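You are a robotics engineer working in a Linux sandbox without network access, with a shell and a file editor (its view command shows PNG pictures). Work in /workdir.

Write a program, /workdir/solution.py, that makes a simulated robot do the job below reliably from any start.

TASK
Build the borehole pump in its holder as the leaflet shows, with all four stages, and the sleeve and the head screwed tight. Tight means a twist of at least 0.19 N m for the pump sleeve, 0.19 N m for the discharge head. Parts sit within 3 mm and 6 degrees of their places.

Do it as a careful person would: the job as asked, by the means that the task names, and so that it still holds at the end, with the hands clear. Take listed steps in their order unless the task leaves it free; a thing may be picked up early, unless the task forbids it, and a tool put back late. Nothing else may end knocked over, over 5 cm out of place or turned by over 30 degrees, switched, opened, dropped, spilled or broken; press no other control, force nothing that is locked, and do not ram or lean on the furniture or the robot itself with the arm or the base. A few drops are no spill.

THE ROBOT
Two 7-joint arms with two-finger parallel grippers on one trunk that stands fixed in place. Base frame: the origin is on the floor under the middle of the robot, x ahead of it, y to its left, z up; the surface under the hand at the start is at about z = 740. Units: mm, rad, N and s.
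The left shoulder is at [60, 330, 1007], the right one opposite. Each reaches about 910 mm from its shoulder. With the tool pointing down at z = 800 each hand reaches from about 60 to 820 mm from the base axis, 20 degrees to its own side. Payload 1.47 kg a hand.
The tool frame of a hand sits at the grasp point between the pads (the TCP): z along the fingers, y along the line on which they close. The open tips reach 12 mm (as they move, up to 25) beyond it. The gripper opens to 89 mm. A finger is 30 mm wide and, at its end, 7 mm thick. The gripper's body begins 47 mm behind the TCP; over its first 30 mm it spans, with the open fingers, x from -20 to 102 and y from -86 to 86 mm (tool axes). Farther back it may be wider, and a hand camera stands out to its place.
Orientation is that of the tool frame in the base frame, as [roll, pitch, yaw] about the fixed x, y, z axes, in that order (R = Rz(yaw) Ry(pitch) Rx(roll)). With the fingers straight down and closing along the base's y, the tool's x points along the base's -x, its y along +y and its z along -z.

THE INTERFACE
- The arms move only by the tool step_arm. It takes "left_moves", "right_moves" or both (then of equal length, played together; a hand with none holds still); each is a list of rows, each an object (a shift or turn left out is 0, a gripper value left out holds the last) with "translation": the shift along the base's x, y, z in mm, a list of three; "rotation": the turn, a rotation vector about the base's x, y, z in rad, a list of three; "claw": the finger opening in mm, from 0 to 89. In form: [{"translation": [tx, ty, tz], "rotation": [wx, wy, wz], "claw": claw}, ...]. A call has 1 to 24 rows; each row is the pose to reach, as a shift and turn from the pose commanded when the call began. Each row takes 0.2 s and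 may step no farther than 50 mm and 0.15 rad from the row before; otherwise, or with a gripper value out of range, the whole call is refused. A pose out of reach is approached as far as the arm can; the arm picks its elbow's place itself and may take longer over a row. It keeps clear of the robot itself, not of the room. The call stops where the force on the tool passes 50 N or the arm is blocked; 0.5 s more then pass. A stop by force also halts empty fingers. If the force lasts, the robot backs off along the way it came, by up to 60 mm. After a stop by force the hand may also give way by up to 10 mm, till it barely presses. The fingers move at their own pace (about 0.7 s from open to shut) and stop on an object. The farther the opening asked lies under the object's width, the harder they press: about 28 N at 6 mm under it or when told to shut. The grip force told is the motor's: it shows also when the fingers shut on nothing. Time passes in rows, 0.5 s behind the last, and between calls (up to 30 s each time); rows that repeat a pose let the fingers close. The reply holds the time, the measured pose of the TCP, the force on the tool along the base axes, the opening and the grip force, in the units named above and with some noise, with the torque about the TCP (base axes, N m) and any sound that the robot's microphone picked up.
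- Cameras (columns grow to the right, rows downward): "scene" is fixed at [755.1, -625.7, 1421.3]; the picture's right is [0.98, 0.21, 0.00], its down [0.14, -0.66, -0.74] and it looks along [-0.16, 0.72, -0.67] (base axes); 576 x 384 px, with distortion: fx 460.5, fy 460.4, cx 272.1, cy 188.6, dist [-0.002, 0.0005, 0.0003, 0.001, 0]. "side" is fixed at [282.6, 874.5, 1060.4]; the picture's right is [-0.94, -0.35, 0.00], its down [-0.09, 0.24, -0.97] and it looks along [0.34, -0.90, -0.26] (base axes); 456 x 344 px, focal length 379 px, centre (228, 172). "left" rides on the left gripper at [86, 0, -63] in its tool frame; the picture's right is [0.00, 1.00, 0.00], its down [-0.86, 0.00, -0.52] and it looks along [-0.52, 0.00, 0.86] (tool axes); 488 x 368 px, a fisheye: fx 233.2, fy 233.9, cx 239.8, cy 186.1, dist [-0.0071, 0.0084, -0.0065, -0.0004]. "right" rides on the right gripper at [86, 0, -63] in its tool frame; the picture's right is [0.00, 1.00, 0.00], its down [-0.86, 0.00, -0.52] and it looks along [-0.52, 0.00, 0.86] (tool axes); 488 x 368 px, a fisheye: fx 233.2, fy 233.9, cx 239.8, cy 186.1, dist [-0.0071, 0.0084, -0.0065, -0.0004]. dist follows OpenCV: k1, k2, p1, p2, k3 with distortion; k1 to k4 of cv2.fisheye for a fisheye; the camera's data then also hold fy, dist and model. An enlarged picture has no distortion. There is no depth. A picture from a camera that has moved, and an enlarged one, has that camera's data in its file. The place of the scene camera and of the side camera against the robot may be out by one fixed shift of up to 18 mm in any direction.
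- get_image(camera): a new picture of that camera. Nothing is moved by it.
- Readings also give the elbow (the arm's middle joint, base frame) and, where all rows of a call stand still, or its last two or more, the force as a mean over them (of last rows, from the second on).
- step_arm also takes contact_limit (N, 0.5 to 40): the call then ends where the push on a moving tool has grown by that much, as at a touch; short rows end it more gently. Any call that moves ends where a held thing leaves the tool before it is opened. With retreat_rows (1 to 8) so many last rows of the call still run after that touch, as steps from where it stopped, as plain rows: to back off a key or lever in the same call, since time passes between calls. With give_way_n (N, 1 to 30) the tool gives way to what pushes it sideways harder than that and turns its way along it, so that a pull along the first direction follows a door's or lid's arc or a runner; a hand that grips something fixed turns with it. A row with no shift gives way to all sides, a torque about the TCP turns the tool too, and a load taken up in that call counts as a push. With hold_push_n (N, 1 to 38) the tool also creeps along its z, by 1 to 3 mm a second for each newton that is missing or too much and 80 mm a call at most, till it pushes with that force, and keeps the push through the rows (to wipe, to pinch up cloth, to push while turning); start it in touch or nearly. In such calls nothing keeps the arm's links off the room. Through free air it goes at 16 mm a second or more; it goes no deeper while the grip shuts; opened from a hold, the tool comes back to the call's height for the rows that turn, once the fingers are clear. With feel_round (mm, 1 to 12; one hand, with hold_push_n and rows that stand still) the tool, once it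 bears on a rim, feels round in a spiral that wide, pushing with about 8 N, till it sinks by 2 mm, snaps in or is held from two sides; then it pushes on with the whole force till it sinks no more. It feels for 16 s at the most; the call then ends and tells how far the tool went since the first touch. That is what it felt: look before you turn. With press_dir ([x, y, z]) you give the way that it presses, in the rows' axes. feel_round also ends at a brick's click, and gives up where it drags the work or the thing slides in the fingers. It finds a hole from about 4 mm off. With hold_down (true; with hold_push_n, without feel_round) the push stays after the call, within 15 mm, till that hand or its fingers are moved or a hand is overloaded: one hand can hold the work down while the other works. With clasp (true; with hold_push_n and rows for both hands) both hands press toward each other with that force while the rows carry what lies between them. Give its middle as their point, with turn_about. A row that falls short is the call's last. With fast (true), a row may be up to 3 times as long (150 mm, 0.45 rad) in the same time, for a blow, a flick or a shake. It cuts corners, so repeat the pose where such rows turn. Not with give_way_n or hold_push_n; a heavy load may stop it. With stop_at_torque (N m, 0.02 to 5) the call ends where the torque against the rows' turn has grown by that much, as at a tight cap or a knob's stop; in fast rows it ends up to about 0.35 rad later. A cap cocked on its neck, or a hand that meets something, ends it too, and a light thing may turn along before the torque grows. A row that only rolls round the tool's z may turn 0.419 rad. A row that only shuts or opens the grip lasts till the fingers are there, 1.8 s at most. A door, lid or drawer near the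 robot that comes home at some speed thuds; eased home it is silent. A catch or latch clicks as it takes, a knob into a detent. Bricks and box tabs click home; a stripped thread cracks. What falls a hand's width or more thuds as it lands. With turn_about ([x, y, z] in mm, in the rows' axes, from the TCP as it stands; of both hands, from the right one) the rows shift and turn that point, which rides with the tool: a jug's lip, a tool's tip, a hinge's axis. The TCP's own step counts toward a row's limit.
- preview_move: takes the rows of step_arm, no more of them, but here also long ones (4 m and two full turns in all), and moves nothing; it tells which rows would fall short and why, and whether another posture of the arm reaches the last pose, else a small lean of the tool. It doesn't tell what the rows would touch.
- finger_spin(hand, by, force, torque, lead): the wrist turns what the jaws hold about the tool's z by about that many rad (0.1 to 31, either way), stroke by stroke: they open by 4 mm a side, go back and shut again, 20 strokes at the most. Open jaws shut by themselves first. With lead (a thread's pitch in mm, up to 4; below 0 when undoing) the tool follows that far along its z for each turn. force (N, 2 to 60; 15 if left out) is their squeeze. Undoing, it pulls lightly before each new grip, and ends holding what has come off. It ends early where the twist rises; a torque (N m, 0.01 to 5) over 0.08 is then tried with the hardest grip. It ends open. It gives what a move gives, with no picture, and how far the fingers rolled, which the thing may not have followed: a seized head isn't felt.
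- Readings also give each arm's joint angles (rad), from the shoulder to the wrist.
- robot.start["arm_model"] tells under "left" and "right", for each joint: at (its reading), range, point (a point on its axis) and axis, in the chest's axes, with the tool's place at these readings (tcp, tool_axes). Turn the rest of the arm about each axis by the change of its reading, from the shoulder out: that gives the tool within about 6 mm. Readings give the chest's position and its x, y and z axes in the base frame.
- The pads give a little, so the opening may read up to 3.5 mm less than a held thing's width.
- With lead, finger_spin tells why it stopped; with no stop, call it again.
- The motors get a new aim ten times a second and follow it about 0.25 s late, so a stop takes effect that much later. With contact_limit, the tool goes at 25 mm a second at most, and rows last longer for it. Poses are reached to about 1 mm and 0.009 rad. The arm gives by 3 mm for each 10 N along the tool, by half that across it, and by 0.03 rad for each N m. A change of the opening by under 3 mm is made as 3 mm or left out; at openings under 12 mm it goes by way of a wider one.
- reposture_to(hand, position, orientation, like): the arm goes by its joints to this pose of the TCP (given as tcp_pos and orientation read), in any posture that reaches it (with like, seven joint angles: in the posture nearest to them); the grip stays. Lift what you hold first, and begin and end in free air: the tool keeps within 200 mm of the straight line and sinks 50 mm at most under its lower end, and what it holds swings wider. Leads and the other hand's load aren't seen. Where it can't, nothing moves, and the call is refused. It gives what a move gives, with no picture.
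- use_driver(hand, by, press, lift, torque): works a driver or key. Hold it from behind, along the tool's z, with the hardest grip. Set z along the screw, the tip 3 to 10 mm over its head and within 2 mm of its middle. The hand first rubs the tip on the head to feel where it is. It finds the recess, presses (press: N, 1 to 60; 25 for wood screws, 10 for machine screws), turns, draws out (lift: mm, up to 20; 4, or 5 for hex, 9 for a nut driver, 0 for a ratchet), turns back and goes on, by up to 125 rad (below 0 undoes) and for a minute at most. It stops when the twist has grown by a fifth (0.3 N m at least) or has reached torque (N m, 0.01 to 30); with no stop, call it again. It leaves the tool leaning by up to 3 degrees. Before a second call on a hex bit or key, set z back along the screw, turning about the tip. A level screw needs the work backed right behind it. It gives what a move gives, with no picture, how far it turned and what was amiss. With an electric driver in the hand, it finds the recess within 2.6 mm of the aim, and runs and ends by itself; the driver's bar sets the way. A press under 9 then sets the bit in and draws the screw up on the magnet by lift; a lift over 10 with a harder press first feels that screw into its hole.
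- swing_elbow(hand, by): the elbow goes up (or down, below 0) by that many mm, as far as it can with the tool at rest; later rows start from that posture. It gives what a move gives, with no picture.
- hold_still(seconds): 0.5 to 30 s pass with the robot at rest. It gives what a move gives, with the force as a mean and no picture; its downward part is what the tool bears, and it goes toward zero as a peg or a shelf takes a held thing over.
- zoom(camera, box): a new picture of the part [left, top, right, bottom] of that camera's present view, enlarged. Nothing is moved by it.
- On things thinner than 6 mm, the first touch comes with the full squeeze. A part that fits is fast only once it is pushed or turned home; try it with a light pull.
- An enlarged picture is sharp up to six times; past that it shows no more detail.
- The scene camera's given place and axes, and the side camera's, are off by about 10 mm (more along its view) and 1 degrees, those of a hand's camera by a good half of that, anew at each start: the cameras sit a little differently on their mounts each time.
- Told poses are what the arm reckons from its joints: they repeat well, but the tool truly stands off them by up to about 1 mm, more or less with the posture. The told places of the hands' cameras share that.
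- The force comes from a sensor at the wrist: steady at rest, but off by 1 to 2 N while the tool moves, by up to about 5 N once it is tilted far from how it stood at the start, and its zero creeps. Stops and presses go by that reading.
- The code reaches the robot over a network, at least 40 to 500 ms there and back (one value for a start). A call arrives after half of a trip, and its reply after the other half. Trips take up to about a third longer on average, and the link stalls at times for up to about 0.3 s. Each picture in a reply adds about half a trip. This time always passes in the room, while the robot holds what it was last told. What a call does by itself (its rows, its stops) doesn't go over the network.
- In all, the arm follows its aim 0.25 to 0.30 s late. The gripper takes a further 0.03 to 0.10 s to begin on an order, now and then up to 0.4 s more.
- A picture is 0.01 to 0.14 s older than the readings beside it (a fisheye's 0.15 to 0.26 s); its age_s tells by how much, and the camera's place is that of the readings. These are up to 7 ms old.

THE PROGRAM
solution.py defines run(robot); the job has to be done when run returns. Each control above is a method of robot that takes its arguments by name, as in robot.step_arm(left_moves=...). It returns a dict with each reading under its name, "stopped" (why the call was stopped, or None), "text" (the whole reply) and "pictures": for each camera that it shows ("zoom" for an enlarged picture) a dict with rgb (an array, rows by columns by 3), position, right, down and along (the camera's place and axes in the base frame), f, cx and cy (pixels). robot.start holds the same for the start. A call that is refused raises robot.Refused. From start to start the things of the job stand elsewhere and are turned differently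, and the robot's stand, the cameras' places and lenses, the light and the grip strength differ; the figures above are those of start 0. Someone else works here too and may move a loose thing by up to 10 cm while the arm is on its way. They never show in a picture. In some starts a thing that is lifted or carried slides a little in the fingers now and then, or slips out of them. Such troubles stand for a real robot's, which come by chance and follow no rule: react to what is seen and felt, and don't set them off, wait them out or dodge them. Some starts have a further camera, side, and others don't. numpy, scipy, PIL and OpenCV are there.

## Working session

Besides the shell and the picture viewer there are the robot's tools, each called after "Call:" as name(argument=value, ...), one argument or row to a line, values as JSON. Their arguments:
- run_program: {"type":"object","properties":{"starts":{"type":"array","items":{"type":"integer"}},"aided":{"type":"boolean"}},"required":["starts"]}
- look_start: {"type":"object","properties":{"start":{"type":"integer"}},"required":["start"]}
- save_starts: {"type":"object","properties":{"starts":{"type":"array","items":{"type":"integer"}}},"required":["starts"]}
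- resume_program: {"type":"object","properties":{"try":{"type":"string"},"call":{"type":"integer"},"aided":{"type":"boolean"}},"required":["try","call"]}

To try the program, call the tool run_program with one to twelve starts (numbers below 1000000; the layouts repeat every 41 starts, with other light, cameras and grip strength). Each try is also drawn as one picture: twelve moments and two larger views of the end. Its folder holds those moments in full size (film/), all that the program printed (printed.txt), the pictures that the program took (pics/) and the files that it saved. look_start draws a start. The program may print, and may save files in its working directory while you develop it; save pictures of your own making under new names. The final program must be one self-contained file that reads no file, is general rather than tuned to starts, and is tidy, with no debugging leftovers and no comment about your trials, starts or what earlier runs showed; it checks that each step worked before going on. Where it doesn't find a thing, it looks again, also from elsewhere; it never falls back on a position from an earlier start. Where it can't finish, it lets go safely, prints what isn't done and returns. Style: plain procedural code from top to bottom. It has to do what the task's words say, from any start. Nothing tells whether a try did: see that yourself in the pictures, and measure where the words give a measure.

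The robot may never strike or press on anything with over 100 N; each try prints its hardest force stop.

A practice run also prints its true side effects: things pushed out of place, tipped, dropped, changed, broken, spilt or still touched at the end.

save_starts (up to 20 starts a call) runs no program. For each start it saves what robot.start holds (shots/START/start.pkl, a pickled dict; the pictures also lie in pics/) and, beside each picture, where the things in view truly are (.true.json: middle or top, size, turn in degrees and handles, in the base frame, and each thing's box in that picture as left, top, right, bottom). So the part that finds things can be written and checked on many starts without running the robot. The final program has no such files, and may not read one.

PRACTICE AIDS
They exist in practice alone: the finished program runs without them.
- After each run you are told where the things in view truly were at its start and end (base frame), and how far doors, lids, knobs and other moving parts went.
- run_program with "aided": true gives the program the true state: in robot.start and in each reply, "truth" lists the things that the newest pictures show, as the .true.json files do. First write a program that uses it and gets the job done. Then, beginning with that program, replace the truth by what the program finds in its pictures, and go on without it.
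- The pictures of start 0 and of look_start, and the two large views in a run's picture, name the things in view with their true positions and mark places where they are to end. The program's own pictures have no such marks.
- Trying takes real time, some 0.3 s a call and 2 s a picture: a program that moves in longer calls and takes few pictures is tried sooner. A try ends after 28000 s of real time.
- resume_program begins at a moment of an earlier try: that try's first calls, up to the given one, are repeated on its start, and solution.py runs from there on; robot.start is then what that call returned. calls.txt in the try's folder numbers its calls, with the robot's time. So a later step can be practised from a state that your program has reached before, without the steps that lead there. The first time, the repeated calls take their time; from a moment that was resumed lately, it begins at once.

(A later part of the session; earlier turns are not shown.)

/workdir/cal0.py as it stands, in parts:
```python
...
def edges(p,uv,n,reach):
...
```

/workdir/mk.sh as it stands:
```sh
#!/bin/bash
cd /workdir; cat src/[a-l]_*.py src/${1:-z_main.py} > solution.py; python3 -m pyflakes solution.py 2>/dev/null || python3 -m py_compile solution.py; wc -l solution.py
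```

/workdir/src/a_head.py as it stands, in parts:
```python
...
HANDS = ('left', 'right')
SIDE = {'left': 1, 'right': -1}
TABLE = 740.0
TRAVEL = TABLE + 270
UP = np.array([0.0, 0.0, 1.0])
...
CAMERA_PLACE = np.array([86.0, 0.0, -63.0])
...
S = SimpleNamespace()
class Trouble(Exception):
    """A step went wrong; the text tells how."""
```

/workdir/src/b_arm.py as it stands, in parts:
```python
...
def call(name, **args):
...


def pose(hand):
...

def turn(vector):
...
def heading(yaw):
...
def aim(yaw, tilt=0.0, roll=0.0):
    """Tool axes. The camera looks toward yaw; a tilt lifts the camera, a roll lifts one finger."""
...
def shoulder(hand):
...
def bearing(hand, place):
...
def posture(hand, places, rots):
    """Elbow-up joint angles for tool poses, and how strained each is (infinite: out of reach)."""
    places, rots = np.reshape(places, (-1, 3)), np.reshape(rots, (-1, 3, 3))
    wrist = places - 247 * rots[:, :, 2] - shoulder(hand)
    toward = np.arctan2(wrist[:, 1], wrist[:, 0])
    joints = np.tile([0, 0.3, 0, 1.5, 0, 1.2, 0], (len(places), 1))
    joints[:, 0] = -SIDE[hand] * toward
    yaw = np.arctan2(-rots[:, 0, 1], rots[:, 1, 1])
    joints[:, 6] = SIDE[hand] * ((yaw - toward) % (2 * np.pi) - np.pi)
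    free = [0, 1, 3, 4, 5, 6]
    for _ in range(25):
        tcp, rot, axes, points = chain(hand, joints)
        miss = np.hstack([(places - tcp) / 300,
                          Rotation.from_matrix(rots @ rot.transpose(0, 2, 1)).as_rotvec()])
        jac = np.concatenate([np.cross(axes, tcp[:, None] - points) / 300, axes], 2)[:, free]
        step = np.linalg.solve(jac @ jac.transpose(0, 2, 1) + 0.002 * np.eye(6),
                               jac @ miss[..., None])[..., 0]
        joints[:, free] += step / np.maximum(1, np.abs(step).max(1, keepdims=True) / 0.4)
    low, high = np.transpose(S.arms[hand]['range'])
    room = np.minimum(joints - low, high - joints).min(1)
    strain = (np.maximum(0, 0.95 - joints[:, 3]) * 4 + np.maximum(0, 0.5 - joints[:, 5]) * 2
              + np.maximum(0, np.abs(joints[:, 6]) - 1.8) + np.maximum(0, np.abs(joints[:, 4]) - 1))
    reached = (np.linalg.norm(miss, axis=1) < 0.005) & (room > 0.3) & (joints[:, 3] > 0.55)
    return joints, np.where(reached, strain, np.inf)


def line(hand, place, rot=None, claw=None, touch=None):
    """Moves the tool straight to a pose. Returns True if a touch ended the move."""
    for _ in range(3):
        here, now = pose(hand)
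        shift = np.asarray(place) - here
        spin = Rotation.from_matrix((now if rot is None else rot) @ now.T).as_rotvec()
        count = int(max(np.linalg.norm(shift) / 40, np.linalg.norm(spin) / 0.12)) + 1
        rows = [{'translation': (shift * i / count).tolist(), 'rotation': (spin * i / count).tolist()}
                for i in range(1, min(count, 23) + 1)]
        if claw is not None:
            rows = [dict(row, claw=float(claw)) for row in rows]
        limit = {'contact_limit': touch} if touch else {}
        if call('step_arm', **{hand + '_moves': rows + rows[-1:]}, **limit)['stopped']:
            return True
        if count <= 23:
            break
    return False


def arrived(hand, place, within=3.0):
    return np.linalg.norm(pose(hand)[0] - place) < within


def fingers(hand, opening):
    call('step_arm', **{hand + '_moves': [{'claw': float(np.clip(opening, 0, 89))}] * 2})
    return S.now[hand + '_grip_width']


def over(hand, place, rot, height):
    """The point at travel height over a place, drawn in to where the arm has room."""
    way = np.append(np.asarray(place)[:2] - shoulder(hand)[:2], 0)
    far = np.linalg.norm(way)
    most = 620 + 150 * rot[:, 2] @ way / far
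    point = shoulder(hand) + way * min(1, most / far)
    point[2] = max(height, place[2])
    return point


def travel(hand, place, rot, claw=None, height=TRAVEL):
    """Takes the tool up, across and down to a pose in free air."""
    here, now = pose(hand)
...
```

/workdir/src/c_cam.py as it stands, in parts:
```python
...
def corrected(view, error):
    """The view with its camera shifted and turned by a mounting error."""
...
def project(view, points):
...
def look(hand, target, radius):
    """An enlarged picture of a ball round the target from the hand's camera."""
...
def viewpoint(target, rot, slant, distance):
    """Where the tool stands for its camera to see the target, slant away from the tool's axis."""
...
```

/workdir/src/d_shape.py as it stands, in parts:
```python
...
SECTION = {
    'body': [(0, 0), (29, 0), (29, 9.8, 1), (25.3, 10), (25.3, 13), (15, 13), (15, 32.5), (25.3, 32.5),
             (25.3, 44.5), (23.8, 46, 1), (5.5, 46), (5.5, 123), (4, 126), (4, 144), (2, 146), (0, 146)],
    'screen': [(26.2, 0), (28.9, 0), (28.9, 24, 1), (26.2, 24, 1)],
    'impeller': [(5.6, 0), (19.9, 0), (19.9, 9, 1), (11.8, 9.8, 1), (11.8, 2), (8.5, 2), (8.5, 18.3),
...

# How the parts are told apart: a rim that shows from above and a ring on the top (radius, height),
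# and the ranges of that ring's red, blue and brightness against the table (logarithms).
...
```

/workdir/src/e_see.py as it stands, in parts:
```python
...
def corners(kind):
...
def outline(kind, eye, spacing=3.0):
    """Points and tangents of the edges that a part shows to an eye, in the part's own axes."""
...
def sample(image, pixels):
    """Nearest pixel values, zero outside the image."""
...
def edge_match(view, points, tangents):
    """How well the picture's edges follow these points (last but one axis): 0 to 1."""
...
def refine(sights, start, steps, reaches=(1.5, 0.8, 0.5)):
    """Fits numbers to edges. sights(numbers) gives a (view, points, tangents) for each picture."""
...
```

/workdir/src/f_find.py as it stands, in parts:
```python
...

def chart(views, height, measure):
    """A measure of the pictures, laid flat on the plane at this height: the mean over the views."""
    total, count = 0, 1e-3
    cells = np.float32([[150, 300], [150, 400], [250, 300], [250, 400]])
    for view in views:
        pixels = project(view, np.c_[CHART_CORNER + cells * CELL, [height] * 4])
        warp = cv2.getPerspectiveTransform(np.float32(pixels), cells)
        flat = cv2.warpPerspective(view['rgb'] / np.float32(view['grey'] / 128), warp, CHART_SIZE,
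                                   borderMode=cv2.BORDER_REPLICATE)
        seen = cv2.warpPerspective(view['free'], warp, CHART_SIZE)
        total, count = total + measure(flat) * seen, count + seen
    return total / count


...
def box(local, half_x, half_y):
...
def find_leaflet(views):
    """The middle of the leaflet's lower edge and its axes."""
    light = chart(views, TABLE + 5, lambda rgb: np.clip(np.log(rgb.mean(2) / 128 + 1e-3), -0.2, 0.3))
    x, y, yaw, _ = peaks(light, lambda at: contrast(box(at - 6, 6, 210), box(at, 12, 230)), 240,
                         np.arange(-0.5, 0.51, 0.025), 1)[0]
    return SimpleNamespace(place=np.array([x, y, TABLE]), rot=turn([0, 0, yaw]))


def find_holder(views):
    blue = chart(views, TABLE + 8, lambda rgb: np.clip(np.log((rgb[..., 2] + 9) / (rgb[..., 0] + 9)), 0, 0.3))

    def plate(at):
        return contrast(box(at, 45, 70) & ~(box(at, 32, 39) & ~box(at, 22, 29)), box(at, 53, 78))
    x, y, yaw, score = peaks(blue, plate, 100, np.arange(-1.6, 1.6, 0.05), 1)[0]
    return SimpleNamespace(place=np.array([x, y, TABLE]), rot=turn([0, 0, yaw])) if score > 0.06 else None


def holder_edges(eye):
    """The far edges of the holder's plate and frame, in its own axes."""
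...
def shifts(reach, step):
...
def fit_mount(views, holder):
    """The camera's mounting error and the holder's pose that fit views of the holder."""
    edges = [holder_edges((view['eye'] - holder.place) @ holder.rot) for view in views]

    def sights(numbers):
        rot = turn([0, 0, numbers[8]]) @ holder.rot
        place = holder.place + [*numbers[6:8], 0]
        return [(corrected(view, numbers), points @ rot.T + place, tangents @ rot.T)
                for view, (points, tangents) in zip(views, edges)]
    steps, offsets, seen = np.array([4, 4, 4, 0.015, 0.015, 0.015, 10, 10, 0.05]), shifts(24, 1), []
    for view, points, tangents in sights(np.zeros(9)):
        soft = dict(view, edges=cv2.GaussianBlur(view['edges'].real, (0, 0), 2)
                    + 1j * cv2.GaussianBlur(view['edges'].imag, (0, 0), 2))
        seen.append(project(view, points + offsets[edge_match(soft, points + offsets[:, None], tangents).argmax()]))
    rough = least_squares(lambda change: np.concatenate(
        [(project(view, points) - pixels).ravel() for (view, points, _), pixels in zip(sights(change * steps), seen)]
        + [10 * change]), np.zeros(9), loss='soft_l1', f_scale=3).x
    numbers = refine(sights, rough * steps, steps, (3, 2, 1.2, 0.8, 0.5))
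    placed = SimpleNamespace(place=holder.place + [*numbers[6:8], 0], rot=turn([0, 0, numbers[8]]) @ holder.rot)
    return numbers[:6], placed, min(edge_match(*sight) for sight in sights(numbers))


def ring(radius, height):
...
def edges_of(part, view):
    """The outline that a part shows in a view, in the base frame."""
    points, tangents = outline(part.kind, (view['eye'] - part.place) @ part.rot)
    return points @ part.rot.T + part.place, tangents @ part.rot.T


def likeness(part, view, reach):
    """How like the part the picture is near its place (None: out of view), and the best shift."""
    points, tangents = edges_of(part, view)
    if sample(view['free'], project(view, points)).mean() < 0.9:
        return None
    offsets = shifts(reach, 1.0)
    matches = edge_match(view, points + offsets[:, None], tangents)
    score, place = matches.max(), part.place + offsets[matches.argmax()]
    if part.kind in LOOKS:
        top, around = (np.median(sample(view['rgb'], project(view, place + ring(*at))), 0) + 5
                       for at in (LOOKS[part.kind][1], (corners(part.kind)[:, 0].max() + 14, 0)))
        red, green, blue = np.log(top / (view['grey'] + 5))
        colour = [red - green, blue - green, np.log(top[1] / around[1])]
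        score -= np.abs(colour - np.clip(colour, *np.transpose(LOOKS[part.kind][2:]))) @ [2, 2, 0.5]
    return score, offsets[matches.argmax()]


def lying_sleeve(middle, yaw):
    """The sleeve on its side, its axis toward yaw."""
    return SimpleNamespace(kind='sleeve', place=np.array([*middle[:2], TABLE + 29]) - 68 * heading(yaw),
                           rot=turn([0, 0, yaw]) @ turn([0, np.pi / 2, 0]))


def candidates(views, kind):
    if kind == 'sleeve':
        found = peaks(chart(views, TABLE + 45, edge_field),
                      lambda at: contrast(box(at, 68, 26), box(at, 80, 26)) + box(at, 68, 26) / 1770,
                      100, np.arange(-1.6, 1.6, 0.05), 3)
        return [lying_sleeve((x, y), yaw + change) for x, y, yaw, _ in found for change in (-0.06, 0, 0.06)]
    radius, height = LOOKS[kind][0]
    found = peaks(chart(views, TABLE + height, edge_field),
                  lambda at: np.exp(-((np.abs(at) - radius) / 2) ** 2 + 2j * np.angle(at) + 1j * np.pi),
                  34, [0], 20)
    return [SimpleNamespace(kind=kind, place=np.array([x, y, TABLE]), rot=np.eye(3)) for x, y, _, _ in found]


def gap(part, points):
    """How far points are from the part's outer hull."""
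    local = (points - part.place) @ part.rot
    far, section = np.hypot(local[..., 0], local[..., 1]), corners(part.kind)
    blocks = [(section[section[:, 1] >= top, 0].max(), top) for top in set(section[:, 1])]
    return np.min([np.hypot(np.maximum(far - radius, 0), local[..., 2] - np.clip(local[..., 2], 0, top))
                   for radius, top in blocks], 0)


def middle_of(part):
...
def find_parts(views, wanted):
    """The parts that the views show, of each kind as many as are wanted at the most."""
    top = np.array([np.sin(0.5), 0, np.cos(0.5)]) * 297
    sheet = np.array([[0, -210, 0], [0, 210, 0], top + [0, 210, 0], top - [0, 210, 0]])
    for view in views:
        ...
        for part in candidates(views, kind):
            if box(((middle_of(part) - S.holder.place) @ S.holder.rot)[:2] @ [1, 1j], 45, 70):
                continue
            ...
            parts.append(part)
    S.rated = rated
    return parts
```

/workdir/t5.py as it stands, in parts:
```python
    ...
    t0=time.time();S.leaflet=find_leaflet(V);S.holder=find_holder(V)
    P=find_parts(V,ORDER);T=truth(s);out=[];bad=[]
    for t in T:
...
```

View /workdir/tmp/a.png

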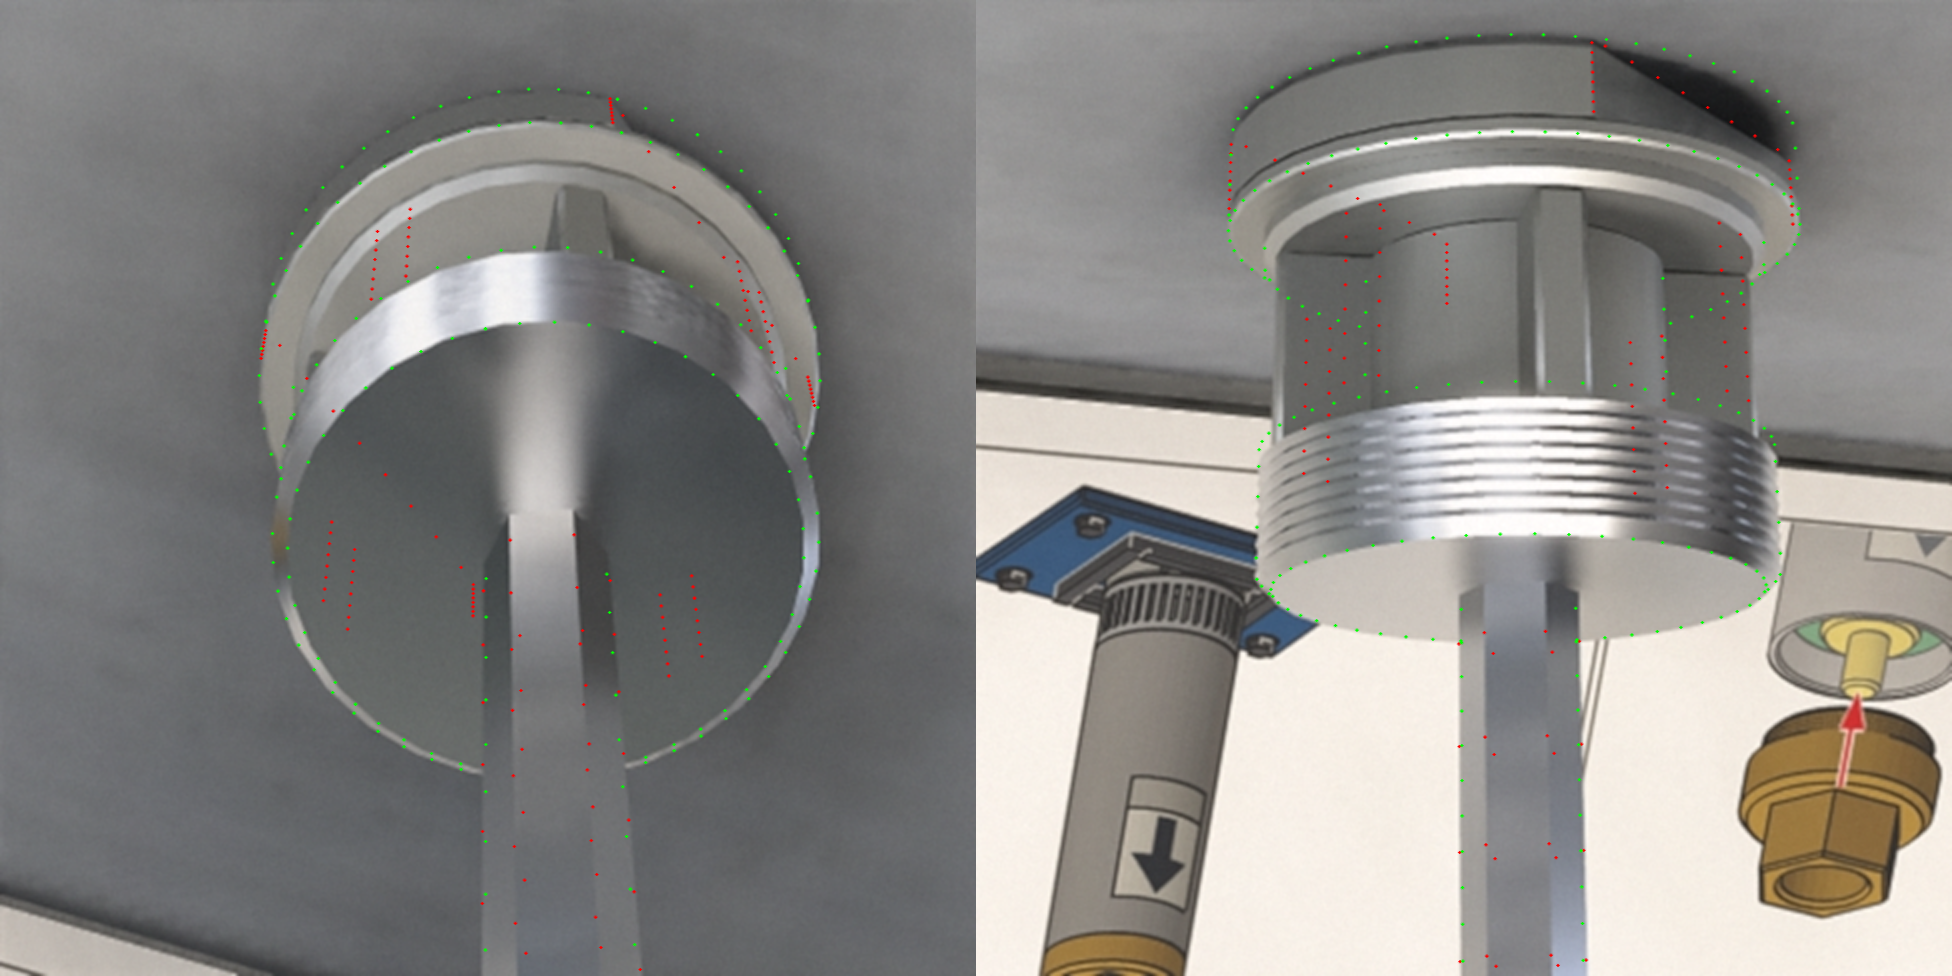

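```bash
cd /workdir; python3 - <<'E'
s=open('src/d_shape.py').read()
s=s[:s.index('# How the parts are told apart')]+'''# How the parts are told apart: a rim that shows from above and a ring on the top (radius, height);
# the ranges of that ring's red, blue and brightness against the table, and of the middle's unevenness.
LOOKS = {
    'body': ((24.5, 46), (15, 46), (-0.06, 0.05), (-0.07, 0.07), (-0.4, 0.9), (0.17, 9)),
    'screen': ((27.5, 24), (27.5, 24), (-0.06, 0.05), (-0.07, 0.07), (-0.4, 0.9), (0, 0.07)),
    'impeller': ((19.9, 9), (16, 9.4), (-0.04, 0.07), (-0.16, -0.04), (0.3, 0.8), (0, 9)),
    'diffuser': ((24.8, 19), (17, 17), (-0.5, -0.12), (0.13, 0.4), (-0.5, 0.1), (0, 9)),
    'spider': ((24.8, 15), (16, 12), (-0.05, 0.1), (-0.1, 0.05), (-2.5, -0.6), (0, 9)),
    'bush': ((8.7, 23), (6.8, 24), (-0.05, 0.28), (-0.8, -0.1), (-0.5, 0.8), (0, 9)),
    'seat': ((25, 17), (20, 18), (-0.7, -0.28), (-0.55, -0.28), (-0.2, 0.4), (0, 9)),
    'poppet': ((15, 10), (9, 12.3), (0.08, 0.22), (-1.3, -0.7), (0.0, 0.5), (0, 9)),
    'head': ((28.5, 22), (25, 24), (0.05, 0.32), (-1.0, -0.25), (-0.6, 0.7), (0, 9)),
}

# Where an upright part is gripped: its width there, the finger tips' height, and the lowest they may come.
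GRIP = {'body': (10, 80, 50), 'screen': (57.5, 14, 2), 'impeller': (40, 1.5, 1.5), 'diffuser': (50, 10, 2),
        'spider': (50, 6, 2), 'bush': (17.7, 16, 2), 'seat': (50.4, 8, 2), 'poppet': (12, 16, 13.5),
        'sleeve': (58, 107, 2), 'head': (57, 11, 2)}

# The leaflet's order, with the height of each part's foot over the table once it is in place.
STEPS = [('body', 8), ('screen', 18), ('impeller', 54), ('diffuser', 54), ('impeller', 74), ('diffuser', 74),
         ('impeller', 94), ('diffuser', 94), ('impeller', 114), ('diffuser', 114), ('spider', 134),
         ('bush', 134), ('seat', 150), ('poppet', 161), ('sleeve', 42), ('head', 170)]
THREAD = {'sleeve': 5.0, 'head': 4.0}
PITCH = 1.5
TIGHT = 0.19


'''
s=s.replace("""    'body': [(0, 0), (29, 0), (29, 9.8, 1),""","""    'body': [(0, 0), (28.5, 0), (28.5, 8), (29, 8), (29, 9.8, 1),""")
s=s.replace("(25.3, 10), (25.3, 13), (15, 13), (15, 32.5), (25.3, 32.5),\n             (25.3, 44.5), (23.8, 46, 1), (5.5, 46), (5.5, 123), (4, 126), (4, 144), (2, 146), (0, 146)],",
"(25.3, 10), (25.3, 13), (15, 13),\n             (15, 33.3), (25.3, 33.3), (25.3, 44.5), (23.8, 46, 1), (5.5, 46), (5.5, 123), (4, 126), (4, 144),\n             (2, 146), (0, 146)],")
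open('src/d_shape.py','w').write(s)

s=open('src/f_find.py').read()
s=s.replace("""        colour = [red - green, blue - green, np.log(top[1] / around[1])]
        score -= np.abs(colour - np.clip(colour, *np.transpose(LOOKS[part.kind][2:]))) @ [2, 2, 0.5]
""","""        inner = sample(view['rgb'], project(view, place + np.vstack([ring(6, 12), ring(10, 12)])))
        looks = [red - green, blue - green, np.log(top[1] / around[1]), np.log(inner[:, 1] + 10).std()]
        score -= np.abs(looks - np.clip(looks, *np.transpose(LOOKS[part.kind][2:]))) @ [2, 2, 0.5, 2]
""")
s=s.replace("""    points, tangents = outline(part.kind, (view['eye'] - part.place) @ part.rot)
""","""    eye = (view['eye'] - part.place) @ part.rot
    points, tangents = holder_edges(eye) if part.kind == 'holder' else outline(part.kind, eye)
""")
s=s.replace("SimpleNamespace(kind='sleeve', place=np.array([*middle[:2], TABLE + 29]) - 68 * heading(yaw),\n                           rot=turn([0, 0, yaw]) @ turn([0, np.pi / 2, 0]))",
 "thing('sleeve', np.array([*middle[:2], TABLE + 29]) - 68 * heading(yaw),\n                 turn([0, 0, yaw]) @ turn([0, np.pi / 2, 0]))")
s=s.replace("SimpleNamespace(kind=kind, place=np.array([x, y, TABLE]), rot=np.eye(3))","thing(kind, [x, y, TABLE])")
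s=s.replace("SimpleNamespace(place=np.array([x, y, TABLE]), rot=turn([0, 0, yaw])) if score","thing('holder', [x, y, TABLE], turn([0, 0, yaw])) if score")
s=s.replace("SimpleNamespace(place=np.array([x, y, TABLE]), rot=turn([0, 0, yaw]))","thing('leaflet', [x, y, TABLE], turn([0, 0, yaw]))")
s=s.replace("SimpleNamespace(place=holder.place + [*numbers[6:8], 0], rot=turn([0, 0, numbers[8]]) @ holder.rot)","thing('holder', holder.place + [*numbers[6:8], 0], turn([0, 0, numbers[8]]) @ holder.rot)")
s=s.replace("def chart(views,",'''def thing(kind, place, rot=np.eye(3)):
    """Something on the table: the middle of its foot and its axes."""
    return SimpleNamespace(kind=kind, place=np.array(place, float), rot=rot)


def chart(views,''')
s=s.replace('''    local = (points - part.place) @ part.rot
    far,''','''    local = (points - part.place) @ part.rot
    if part.kind == 'leaflet':
        return np.maximum(local @ [-np.cos(0.45), 0, np.sin(0.45)], np.abs(local[..., 1]) - 212) - 5
    if part.kind == 'holder':
        return np.min([np.linalg.norm(np.maximum(np.abs(local) - block, 0), axis=-1)
                       for block in ([45, 70, 13], [32, 39, 16])], 0)
    far,''')
s=s.replace("if box(((middle_of(part) - S.holder.place) @ S.holder.rot)[:2] @ [1, 1j], 45, 70):","if gap(S.holder, middle_of(part) * [1, 1, 0] + TABLE * UP) == 0:")
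s=s.replace("    S.rated = rated\n","")
open('src/f_find.py','w').write(s)

s=open('src/b_arm.py').read()
s=s[:s.index('def line(')]+'''def line(hand, place, rot=None, claw=None, touch=None):
    """Moves the tool straight to a pose. Returns True if the move was stopped on the way."""
    for _ in range(4):
        here, now = pose(hand)
        shift = np.asarray(place) - here
        spin = Rotation.from_matrix((now if rot is None else rot) @ now.T).as_rotvec()
        count = int(max(np.linalg.norm(shift) / (5 if touch else 40), np.linalg.norm(spin) / 0.12)) + 1
        rows = [{'translation': (shift * i / count).tolist(), 'rotation': (spin * i / count).tolist()}
                for i in range(1, min(count, 23) + 1)]
        if claw is not None:
            rows = [dict(row, claw=float(claw)) for row in rows]
        limit = {'contact_limit': touch} if touch else {}
        if call('step_arm', **{hand + '_moves': rows + rows[-1:]}, **limit)['stopped']:
            return True
        if count <= 23:
            break
    return False


def arrived(hand, place, within=3.0):
    return np.linalg.norm(pose(hand)[0] - place) < within


def fingers(hand, opening):
    call('step_arm', **{hand + '_moves': [{'claw': float(np.clip(opening, 0, 89))}] * 2})
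    return S.now[hand + '_grip_width']


def over(hand, place, rot, height):
    """The point at travel height over a place, drawn in to where the arm has room, and its posture."""
    points = shoulder(hand) + np.linspace(1, 0.6, 11)[:, None] * (place - shoulder(hand))
    points[:, 2] = max(height, place[2])
    joints, strain = posture(hand, points, [rot] * 11)
    best = np.argmin(np.maximum(strain, 0.3) + 0.1 * np.arange(11))
    return points[best], joints[best]


def travel(hand, place, rot, claw=None, height=TRAVEL):
    """Takes the tool up, across and down to a pose in free air; the other arm makes way."""
    other = HANDS[hand == 'left']
    if not arrived(hand, place, 0.1) and not np.allclose(place, parking(hand)):
        park(other)
    here, now = pose(hand)
    if here[2] < height - 5:
        line(hand, over(hand, here, now, height)[0])
    top, joints = over(hand, place, rot, height)
    try:
        call('reposture_to', hand=hand, position=top.tolist(),
             orientation=Rotation.from_matrix(rot).as_euler('xyz').tolist(), like=joints.tolist())
    except S.robot.Refused:
        line(hand, top, rot)
    if claw is not None or not arrived(hand, place):
        line(hand, place, rot, claw)
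    if not arrived(hand, place, 5):
        raise Trouble(f'the {hand} hand does not reach its aim')


def parking(hand):
    return shoulder(hand) + [280, 130 * SIDE[hand], 30]


def park(hand):
    if not arrived(hand, parking(hand), 10):
        travel(hand, parking(hand), aim(np.pi))


'''
s=s.replace("if not arrived(hand, place, 0.1) and not np.allclose(place, parking(hand)):","if not np.allclose(place, parking(hand)):")
s=s.replace("""    strain = (np.maximum(0, 0.95 - joints[:, 3]) * 4 + np.maximum(0, 0.5 - joints[:, 5]) * 2
""","""    strain = (np.maximum(0, 0.95 - joints[:, 3]) * 4 + np.maximum(0, 0.5 - joints[:, 5]) * 3
""").replace("(joints[:, 3] > 0.55)","(joints[:, 3] > 0.42)")
open('src/b_arm.py','w').write(s)
E
cat > src/g_plan.py <<'E'


# ---------------------------------------------------------------- choosing poses

def tip(opening):
    """How far the finger tips reach beyond the TCP."""
    return np.sqrt(55 ** 2 - (opening / 2 - 9.03) ** 2) - 30.04


def gripper(opening):
    """Points on the hand, in the tool's axes."""
    points = [(x, side * (opening / 2 + out), tip(opening) - back) for x in (-15, -5, 5, 15) for side in (1, -1)
              for out, back in ((0, 0), (7, 0), (13, 10), (14, 25), (20, 43), (31, 60), (42, 76))]
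    points += [(x, y, -47) for x in (-22, 0, 22) for y in range(-52, 53, 13)]
    points += [(x, y, z) for x in (-35, 35) for y in range(-52, 53, 13) for z in (-60, -90)]
    points += [(x, y, z) for x in range(44, 105, 15) for y in (-14, 0, 14) for z in (-56, -88)]
    points += [(-57, y, z) for y in (-17, 0, 17) for z in (-92, -115, -135)]
    return np.vstack([points] + [ring(48, z) for z in (-120, -170, -220, -270)])


def room(points, without=()):
    """How far points are from everything known on the table."""
    things = [S.holder, S.leaflet] + S.stack + S.parts
    return np.min([gap(other, points) for other in things if not any(other is part for part in without)], 0)


def effort(hand, places, rots, opening, without=(), back=80):
    """What it costs to bring the tool to these poses along its own axis (infinite: it cannot)."""
    places, rots = np.reshape(places, (-1, 3)), np.reshape(rots, (-1, 3, 3))
    cost = np.maximum(posture(hand, places, rots)[1], posture(hand, places - back * rots[:, :, 2], rots)[1])
    for i in np.flatnonzero(np.isfinite(cost)):
        points = places[i] + gripper(opening) @ rots[i].T
        clear = room(np.vstack([points - way * rots[i][:, 2] for way in (0, back / 4, back / 2, back)]), without).min()
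        cost[i] += max(0, 14 - clear) ** 2 / 40 if clear > 1.5 and points[:, 2].min() > TABLE + 0.5 else np.inf
    return cost


def view_from(target, sides, slope, distance, radius, hands=HANDS):
    """Looks at a target from the easiest of these sides, so many rad from straight above."""
    options = []
    for hand in hands:
        out, poses = bearing(hand, target), []
        for side in sides:
            ray = np.sin(slope) * heading(side) + np.cos(slope) * UP
            for lean in (0, 0.3, 0.6, 0.9):
                for yaw in np.pi + np.arange(-4, 5) * 0.5:
                    rot = turn(lean * heading(out - np.pi / 2)) @ aim(out + yaw)
                    off = np.arccos(ray @ rot @ [np.sin(0.4), 0, -np.cos(0.4)])
                    if off < 0.4:
                        poses.append((target + distance * ray - rot @ CAMERA_PLACE, rot, off + lean / 3))
        if poses:
            places, rots, costs = zip(*poses)
            costs = effort(hand, places, rots, 89, back=0) + costs + 0.3 * arrived(hand, parking(hand), 10)
            options.append((costs.min(), hand, places[costs.argmin()], rots[costs.argmin()]))
    if not options or not np.isfinite(min(options)[0]):
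        return None
    _, hand, place, rot = min(options)
    travel(hand, place, rot, 89)
    return look(hand, target, radius)


def free_spots(radius, without=()):
    """Places on the table near the robot with room round them, the roomiest first."""
    spots = np.array([(x, y, TABLE) for x in range(360, 661, 30) for y in range(-330, 451, 30)], float)
    clear = np.minimum(room(spots + 8 * UP, without), room(spots + 50 * UP, without))
    return spots[np.argsort(-np.minimum(clear, 3 * radius))[:(clear > radius).sum()]]


# ---------------------------------------------------------------- looking round

def sweep(nudge=0.0):
    """Pictures of the whole table, by hand."""
    views = {hand: [] for hand in HANDS}
    for hand, rows in (('left', (440, 190)), ('right', (-320, -60))):
        for y, columns in zip(rows, ((0, 1), (1, 0))):
            for far in columns:
                target, rot = np.array([460 + 275 * far, y + nudge, TABLE]), aim(np.pi, 0.52 * far)
                travel(hand, viewpoint(target, rot, 0.28, 390), rot)
                views[hand].append(look(hand, target, 215))
    return views


def calibrate(hand):
    """Learns how the hand's camera sits from four views of the holder."""
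    target, out = S.holder.place + 8 * UP, bearing(hand, S.holder.place)
    views = []
    for yaw, slant, distance in ((1.7, 0.55, 305), (np.pi, 0.55, 300), (np.pi, 0.05, 400), (-1.7, 0.55, 305)):
        rot = turn(0.3 * heading(out - np.pi / 2)) @ aim(out + yaw)
        travel(hand, viewpoint(target, rot, slant, distance), rot, height=TABLE + 200)
        views.append(look(hand, target, 105))
    mount, holder, match = fit_mount(views, S.holder)
    note('mount', hand, mount, holder.place, match)
    if match < 0.6:
        raise Trouble('the holder is not seen clearly')
    S.mount[hand], S.holder = mount, holder


def get_bearings():
    """Finds the holder, the leaflet and the parts, and sets the cameras right."""
    for nudge in (0, 60, -60):
        views = sweep(nudge)
        S.holder = find_holder(views['left'] + views['right'])
        try:
            if S.holder is None:
                raise Trouble('the holder is not found')
            calibrate('right')
            calibrate('left')
        except Trouble as trouble:
            print(trouble)
            continue
        views = [corrected(view, S.mount[hand]) for hand in HANDS for view in views[hand]]
        S.leaflet = find_leaflet(views)
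        S.parts = find_parts(views, still_wanted())
        return
    raise Trouble('the holder is not found')


def still_wanted():
    return [kind for kind, _ in STEPS[len(S.stack):]]


def look_again(place):
    """Brings the list of parts up to date round a place."""
    target = np.array([*place[:2], TABLE])
    view = (view_from(target, [0], 0, 360, 190)
            or view_from(target, bearing(nearer_hand(target), target) + [2.5, np.pi, 3.8], 0.4, 380, 190))
    if view is None:
        return
    S.parts = [part for part in S.parts if likeness(part, view, 1) is None]
    wanted = still_wanted()
    for part in S.parts:
        wanted.remove(part.kind)
    S.parts += find_parts([view], wanted)


def nearer_hand(place):
    return min(HANDS, key=lambda hand: np.linalg.norm(place - shoulder(hand)))


def search(kind):
    """The parts of a kind; if none is known, the whole table is looked over anew."""
    for nudge in (40, -40):
        if not any(part.kind == kind for part in S.parts):
            views = sweep(nudge)
            S.parts = find_parts(views['left'] + views['right'], still_wanted())
    parts = [part for part in S.parts if part.kind == kind]
    if not parts:
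        raise Trouble(f'the {kind} is not found')
    return parts


def locate(part, view):
    """Fits a part on the table to a close view. Returns False if it is not there."""
    found = likeness(part, view, 6)
    note('locate', part.kind, found)
    if found is None or found[0] < 0.4:
        return False
    part.place = part.place + found[1]
    points, tangents = edges_of(part, view)
    middle, lying = middle_of(part), part.rot[2, 2] < 0.9

    def moved(numbers):
        rot = turn([0, 0, numbers[2] * lying])
        return rot, middle - rot @ middle + [*numbers[:2], 0]

    def sights(numbers):
        rot, shift = moved(numbers)
        return [(view, points @ rot.T + shift, tangents @ rot.T)]
    rot, shift = moved(refine(sights, [0, 0, 0], [1, 1, 0.03], (2.5, 1.5, 0.8, 0.5)[1 - lying:]))
    part.place, part.rot = rot @ part.place + shift, rot @ part.rot
    return True


def best_yaw(part, view, groups, period):
    """The part's turn that lays its marks best on the picture's edges.

    Marks are lines (start, end) in groups; one counts while it is on the side of the camera."""
    yaws, scores = np.arange(0, period, 0.02), []
    shares = np.linspace(0.1, 0.9, 10)[:, None, None]
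    for yaw in yaws:
        scores.append(0)
        for group, all_round in groups:
            lines = np.array(group) @ (part.rot @ turn([0, 0, yaw])).T
            near = all_round | (lines.sum(1)[:, :2] @ (view['eye'] - part.place)[:2] > 0)
            starts, ways = lines[near, 0], lines[near, 1] - lines[near, 0]
            scores[-1] += edge_match(view, part.place + starts + shares * ways, ways / 20).mean()
    scores = np.array(scores)
    scores = scores + np.roll(scores, 1) + np.roll(scores, -1)
    note('yaw', part.kind, np.degrees(yaws[scores.argmax()]), scores.max() / 3, np.median(scores) / 3)
    return part.rot @ turn([0, 0, yaws[scores.argmax()]])


def body_turn(body, view):
    """The body's axes: x along the flats of its foot, toward a corner of its hexagon shaft."""
    shaft = [[5.77 * heading(k * np.pi / 3) + z * UP for z in (52, 122)] for k in range(6)]
    ribs = [[23.6 * heading((k + 0.5) * np.pi / 2 + side) + z * UP for z in (13, 30)]
            for k in range(4) for side in (-0.106, 0.106)]
    flats = [[(-18, y, 0), (18, y, 0)] for y in (-22, 22)]
    flats += [[(x, y, 0), (x, y, 8)] for x in (-18.1, 18.1) for y in (-22, 22)]
    return best_yaw(body, view, [(shaft, False), (ribs, False), (flats, False)], np.pi)


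def bore_turn(impeller, view):
    """The impeller's axes: x toward a corner of its hexagon bore."""
    bore = [[6.1 * heading(angle) + 19 * UP for angle in np.array([k, k + 1]) * np.pi / 3] for k in range(6)]
    return best_yaw(impeller, view, [(bore, True)], np.pi / 3)
E
cat > src/h_hold.py <<'E'


# ---------------------------------------------------------------- picking up and putting down

def carried():
    """The held part, where it is now."""
    tcp, rot = pose(S.held.hand)
    return thing(S.held.kind, tcp + rot @ S.held.place, rot @ S.held.rot)


def tool_for(place, rot):
    """The pose of the tool that brings the held part to this pose."""
    tool = rot @ S.held.rot.T
    return place - tool @ S.held.place, tool


def check_hold():
    hand, kind = S.held.hand, S.held.kind
    if S.now[hand + '_grip_width'] < S.held.width - 4.5:
        S.lost, S.held = pose(hand)[0], None
        raise Trouble(f'the {kind} slipped out of the fingers')


def upright_grip(part, yaw, tilt):
    """The tool's pose for a part that stands."""
    width, height, lowest = GRIP[part.kind]
    aside = -15 * np.sin(tilt)
    height = max(height, lowest + (15 - abs(aside)) * abs(np.sin(tilt)))
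    rot = aim(yaw, tilt)
    return part.place + height * UP - rot @ [aside, 0, tip(width)], rot


def yaw_of(rot):
    return np.arctan2(-rot[0, 1], rot[1, 1])


def plan_upright(parts, seat):
    """The easiest way to take one of these standing parts and bring it over the pump."""
    options = []
    for part in parts:
        opening = GRIP[part.kind][0] + 14
        yaws = yaw_of(part.rot) + np.arange(0, 6.28, np.pi / 3 if part.kind == 'body' else np.pi / 12)
        for hand in HANDS:
            if np.linalg.norm((part.place - shoulder(hand))[:2]) > 900:
                continue
            for tilt in (0, 0.26, -0.26, 0.44, 0.62, 0.8):
                poses = [upright_grip(part, yaw, tilt) for yaw in yaws]
                costs = effort(hand, *zip(*poses), opening, [part]) + 2.5 * abs(tilt)
                if np.isfinite(costs.min()):
                    above = thing(part.kind, S.holder.place + max(seat, stack_top() + 10 - TABLE) * UP)
                    there = posture(hand, *zip(*[upright_grip(above, yaw, tilt) for yaw in np.arange(12) * np.pi / 6]))[1]
                    there = np.maximum(there, np.roll(there, 1)).min()
                    options.append((costs.min() + min(2 * there, 4), hand, part, poses[costs.argmin()]))
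    if not options:
        raise Trouble(f'there is no way to grip the {parts[0].kind}')
    note('plan', min(options, key=lambda option: option[0])[:2])
    return min(options, key=lambda option: option[0])[1:]


def take(hand, part, grip, lift=60):
    """Looks at the part from near by, grips it and lifts it."""
    width = GRIP[part.kind][0]
    offset, axes = (grip[0] - part.place) @ part.rot, part.rot.T @ grip[1]
    travel(hand, grip[0] - 80 * grip[1][:, 2], grip[1], width + 14 if part.rot[2, 2] > 0.9 else width + 12)
    size = np.ptp(corners(part.kind)[:, 1])
    view = look(hand, part.place + part.rot[:, 2] * size / 2, max(size / 2 + 20, 45))
    if not locate(part, view):
        look_again(part.place)
        raise Trouble(f'the {part.kind} is no longer where it was')
    place, rot = part.place + part.rot @ offset, part.rot @ axes
    line(hand, place - 45 * rot[:, 2], rot)
    line(hand, place, rot, touch=8)
    gripped = arrived(hand, place, 2.5) and fingers(hand, width - 8)
    note('grip', part.kind, gripped, pose(hand)[0] - place, np.degrees(np.arccos(-rot[2, 2])))
    if abs(gripped - width + 0.7) > 2.2:
        fingers(hand, width + 14)
        line(hand, place - 80 * rot[:, 2])
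        look_again(part.place)
        raise Trouble(f'the {part.kind} was not gripped')
    tcp, rot = pose(hand)
    S.held = thing(part.kind, (part.place - tcp) @ rot, rot.T @ part.rot)
    S.held.hand, S.held.width = hand, gripped
    S.parts = [other for other in S.parts if other is not part]
    line(hand, over(hand, tcp, rot, tcp[2] + lift)[0] if lift > 60 else tcp + lift * UP)
    check_hold()


def carry(place, rot):
    """Takes the held part to a pose in free air, high over everything on the way."""
    tcp, tool = tool_for(place, rot)
    hang = tcp[2] - place[2]
    try:
        travel(S.held.hand, tcp, tool, height=max(stack_top(), TABLE + 60) + 55 + hang)
    finally:
        check_hold()


def sight_held(view):
    """Corrects the held part's place between the fingers from a view of it."""
    tcp, tool = pose(S.held.hand)
    points, tangents = edges_of(carried(), view)
    points, tangents = (points - tcp) @ tool, tangents @ tool
    rays = points[:, None] + np.linspace(0.02, 0.8, 40)[:, None] * (CAMERA_PLACE - points[:, None])
    behind = ((np.abs(rays[..., 0]) < 16) & (rays[..., 2] < tip(S.held.width) + 1)
              & (np.abs(np.abs(rays[..., 1]) - S.held.width / 2 - 7) < 7.5)).any(1)
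    points, tangents = points[~behind], tangents[~behind]

    def sights(numbers):
        rot = tool @ turn([0, numbers[3], 0])
        return [(view, points @ rot.T + tcp + tool @ numbers[:3], tangents @ rot.T)]
    starts = [np.zeros(4)]
    offsets = np.array([(x, y, z) for x, z, _ in shifts(9, 1) for y in (-1, 0, 1)])
    slid = [(edge_match(view, sight[1] + (offsets @ tool.T)[:, None], sight[2]), pitch)
            for pitch in np.arange(-0.3, 0.31, 0.06) for sight in sights([0, 0, 0, pitch])]
    matches, pitch = max(slid, key=lambda found: found[0].max())
    free = refine(sights, [*offsets[matches.argmax()], pitch], [1, 1, 1, 0.05], (1.0, 0.6, 0.4))
    level = np.c_[np.linalg.svd(tool[2:])[2][1:].T]
    flat = refine(lambda numbers: sights([*(level @ numbers), 0]), [0, 0], [1, 1], (1.5, 0.8, 0.4))
    flat = np.append(level @ flat, 0)
    scores = [edge_match(*sights(numbers)[0]) for numbers in (flat, free)]
    note('held', S.held.kind, flat, free, np.array(scores))
    numbers = free if scores[1] > scores[0] + 0.06 else flat
    if max(scores) < 0.4:
        raise Trouble(f'the {S.held.kind} sits askew in the fingers')
    rot = turn([0, numbers[3], 0])
    S.held.place, S.held.rot = rot @ S.held.place + numbers[:3], rot @ S.held.rot


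def let_go(back=80):
    """Opens the fingers and draws the hand back; returns the part as it was left."""
    hand, part, width = S.held.hand, carried(), S.held.width
    fingers(hand, width + 11)
    S.held = None
    tcp, rot = pose(hand)
    line(hand, tcp - back * rot[:, 2])
    return part


def lower_to_table(place, rot):
    """Sets the held part down gently from just over its place."""
    hand = S.held.hand
    line(hand, *tool_for(place + 16 * UP, rot))
    line(hand, *tool_for(place - 4 * UP, rot), touch=5)
    check_hold()
    part = let_go()
    S.parts.append(thing(part.kind, [*part.place[:2], place[2]], rot))
    return S.parts[-1]


def set_aside():
    """Stands the held part on a free place that the arm next to the pump reaches with ease."""
    hand, now = S.held.hand, carried()
    main = nearer_hand(S.holder.place)
    spots = free_spots(45)
    spots = spots[np.linalg.norm((spots - shoulder(main))[:, :2], axis=1) < 620][:25]
    goals = [(spot, turn([0, 0, yaw])) for spot in spots for yaw in np.arange(8) * np.pi / 4]
    costs = effort(hand, *zip(*[tool_for(*goal) for goal in goals]), S.held.width + 14)
    place, rot = goals[np.argmin(costs + 0.005 * np.arange(len(goals)))]
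    carry(place + 70 * UP, rot)
    return lower_to_table(place, rot)
E
cat > src/i_build.py <<'E'


# ---------------------------------------------------------------- building

def stack_top():
    return max([TABLE + 16] + [part.place[2] + corners(part.kind)[:, 1].max() for part in S.stack])


def sight_axis(view):
    """Where the pump's axis is, as this view shows it."""
    top = S.holder
    for part in S.stack:
        if part.kind not in ('screen', 'poppet'):
            top = part
    points, tangents = edges_of(top, view)
    offsets = shifts(3, 0.5)
    start = offsets[edge_match(view, points + offsets[:, None], tangents).argmax()]
    shift = refine(lambda numbers: [(view, points + [*numbers, 0], tangents)], start[:2], [1, 1], (0.8, 0.5))
    match = edge_match(view, points + [*shift, 0], tangents)
    note('axis', top.kind, top.place[:2] + shift - S.holder.place[:2], match)
    return top.place[:2] + shift * (match > 0.35)


def easiest_turn(seat, height, turns):
    """Which of these turns of the held part the arm brings over the pump and down with most ease."""
    poses = [tool_for(S.holder.place * [1, 1, 0] + z * UP, rot) for rot in turns
             for z in (height, max(seat, height - 110))]
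    costs = posture(S.held.hand, *zip(*poses))[1].reshape(-1, 2).max(1)
    costs = costs + [0.1 * abs((yaw_of(tool) - bearing(S.held.hand, S.holder.place)) % (2 * np.pi) - np.pi)
                     for _, tool in poses[::2]]
    return turns[costs.argmin()] if costs.min() < 1.6 else None


def insert(seat):
    """Lowers the held part onto its seat. Returns False if the arm cannot get there with this grip."""
    hand, kind = S.held.hand, S.held.kind
    period = {'body': np.pi, 'impeller': np.pi / 3}.get(kind, np.pi / 12)
    turns = [S.holder.rot @ turn([0, 0, np.pi / 2 + yaw]) for yaw in np.arange(0, 6.28, period)]
    height = max(stack_top(), seat) + 10
    for attempt in range(4):
        rot = easiest_turn(seat, height, turns)
        if rot is None:
            return False
        beside = S.holder.place + 70 * heading(yaw_of(tool_for(S.holder.place, rot)[1])) * (kind != 'body')
        beside[2] = height + 50 * (kind == 'body')
        if attempt == 0:
            carry(beside, rot)
        else:
            line(hand, *tool_for(beside, rot))
        top = np.array([*S.holder.place[:2], min(seat, stack_top())])
        view = look(hand, (beside + 10 * UP + top) / 2, 100)
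        check_hold()
        sight_held(view)
        if kind == 'impeller':
            S.held.rot = pose(hand)[1].T @ bore_turn(carried(), view)
            rot = min(turns, key=lambda option: np.abs(option - carried().rot).sum())
        axis = sight_axis(view)
        tcp, tool = tool_for(np.append(axis, height), rot)
        line(hand, tcp, tool)
        if np.abs(pose(hand)[0] - tcp)[:2].max() > 0.55:
            line(hand, tcp, tool)
        goal = tool_for(np.append(axis, seat), rot)[0]
        if S.stack:
            shaft = np.append(axis, S.stack[0].place[2] + 146)
            goal[2] += max(0, (-43.5 - (shaft - goal) @ tool[:, 2]) / -tool[2, 2])
        stopped = line(hand, goal + 0.5 * UP, tool, touch=6)
        check_hold()
        short = pose(hand)[0][2] - goal[2]
        note('lower', kind, stopped, short, pose(hand)[0] - goal, S.now[hand + '_wrist_force'])
        if short < 3:
            return True
        line(hand, tcp, tool)
    raise Trouble(f'the {kind} does not go onto its seat')


def seated(hand, kind, seat):
    """Looks whether the part lies on its seat, and adds it to the pump if so."""
    part = thing(kind, [*S.holder.place[:2], seat])
    tcp, rot = pose(hand)
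    top = part.place + UP * min(corners(kind)[:, 1].max(), 46 if kind == 'body' else 999)
    place = viewpoint(top, rot, 0.5, 180)
    place[2] = max(place[2], stack_top() + 35, top[2] + 50)
    line(hand, place, claw=70)
    view = look(hand, top + 15 * UP, 70)
    points, tangents = edges_of(part, view)
    heights, offsets = np.arange(-24, 100.0), shifts(1.5, 0.75)
    matches = edge_match(view, points + (heights[:, None, None] * UP + offsets)[:, :, None], tangents).max(1)
    note('seated', kind, heights[matches.argmax()], matches.max(), matches[np.abs(heights) < 3].max(), matches[np.abs(heights) > 6].max())
    if matches[np.abs(heights) < 3].max() < max(0.35, matches.max() - 0.05):
        raise Trouble(f'the {kind} is not seen on its seat')
    S.stack.append(part)


def fit_part(kind, seat):
    """Takes a standing part of this kind and puts it onto the pump."""
    for _ in range(3):
        parts = search(kind)
        if kind == 'body':
            view = view_from(parts[0].place + 45 * UP, np.arange(12) * np.pi / 6, 0.85, 270, 80)
            if not locate(parts[0], view):
                look_again(parts[0].place)
                raise Trouble('the body is no longer where it was')
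            parts[0].rot = body_turn(parts[0], view)
        hand, part, grip = plan_upright(parts, seat - TABLE)
        take(hand, part, grip)
        if insert(seat + THREAD.get(kind, 0)):
            return hand
        set_aside()
    raise Trouble(f'the {kind} cannot be brought over the pump')
E
cat > src/z_main.py <<'E'


def note(*args):
    np.set_printoptions(precision=2, suppress=True, linewidth=200, legacy='1.25')
    print(int(S.now['clock']), *[round(float(a), 2) if isinstance(a, (float, np.floating)) else a for a in args])


def run(robot):
    S.robot, S.now, S.arms = robot, robot.start, robot.start['arm_model']
    S.chest = np.array(robot.start['chest position'])
    S.mount = {hand: np.zeros(6) for hand in HANDS}
    S.stack, S.parts, S.held = [], [], None
    get_bearings()
    note([(p.kind, round(p.score, 2)) for p in S.parts])
    for kind, seat in STEPS[:14]:
        for attempt in range(3):
            try:
                hand = fit_part(kind, TABLE + seat)
                let_go(60)
                seated(hand, kind, TABLE + seat)
                break
            except Trouble as trouble:
                note('TROUBLE', trouble)
                if S.held or 'seat' in str(trouble):
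                    return
        else:
            return
E
./mk.sh; sed -i 's/find_parts(V,ORDER)/find_parts(V,[k for k,_ in STEPS])/; /^    F=/d; /^    free=/d; s/,.false.,.*,.%.0fs/,"%.0fs/; s/"%.0fs.%/"%.0fs"%/' t5.py;  python3 t5.py 1 | sed 's/np.float64//g; s/np.float32//g'
```

```text
1070 solution.py
12 False missing [] low [('sleeve', (0.66)), ('screen', (0.69)), ('spider', (0.71))] err 6.3 8s
15 False missing [] low [('screen', (0.64)), ('spider', (0.64)), ('sleeve', (0.65))] err 12.0 8s
16 False missing [] low [('body', (0.59)), ('sleeve', (0.61)), ('bush', (0.76))] err 8.2 9s
20 False missing [] low [('sleeve', (0.38)), ('diffuser', (0.5)), ('impeller', (0.54))] err 13.4 9s
27 False missing [] low [('sleeve', (0.5)), ('screen', (0.57)), ('impeller', (0.66))] err 10.3 9s
31 False missing [] low [('poppet', (0.48)), ('sleeve', (0.64)), ('screen', (0.69))] err 7.0 9s
44 True missing [] low [('body', (0.7)), ('sleeve', (0.7)), ('spider', (0.72))] err 2.0 9s
45 False missing [] low [('sleeve', (0.6)), ('body', (0.64)), ('screen', (0.66))] err 8.1 10s
46 True missing [] low [('sleeve', (0.6)), ('diffuser', (0.76)), ('body', (0.77))] err 4.2 10s
47 True missing [] low [('sleeve', (0.68)), ('head', (0.76)), ('diffuser', (0.77))] err 3.6 9s
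48 True missing [] low [('sleeve', (0.61)), ('diffuser', (0.79)), ('impeller', (0.79))] err 3.6 9s
49 True missing [] low [('sleeve', (0.71)), ('spider', (0.77)), ('body', (0.78))] err 3.6 10s
```

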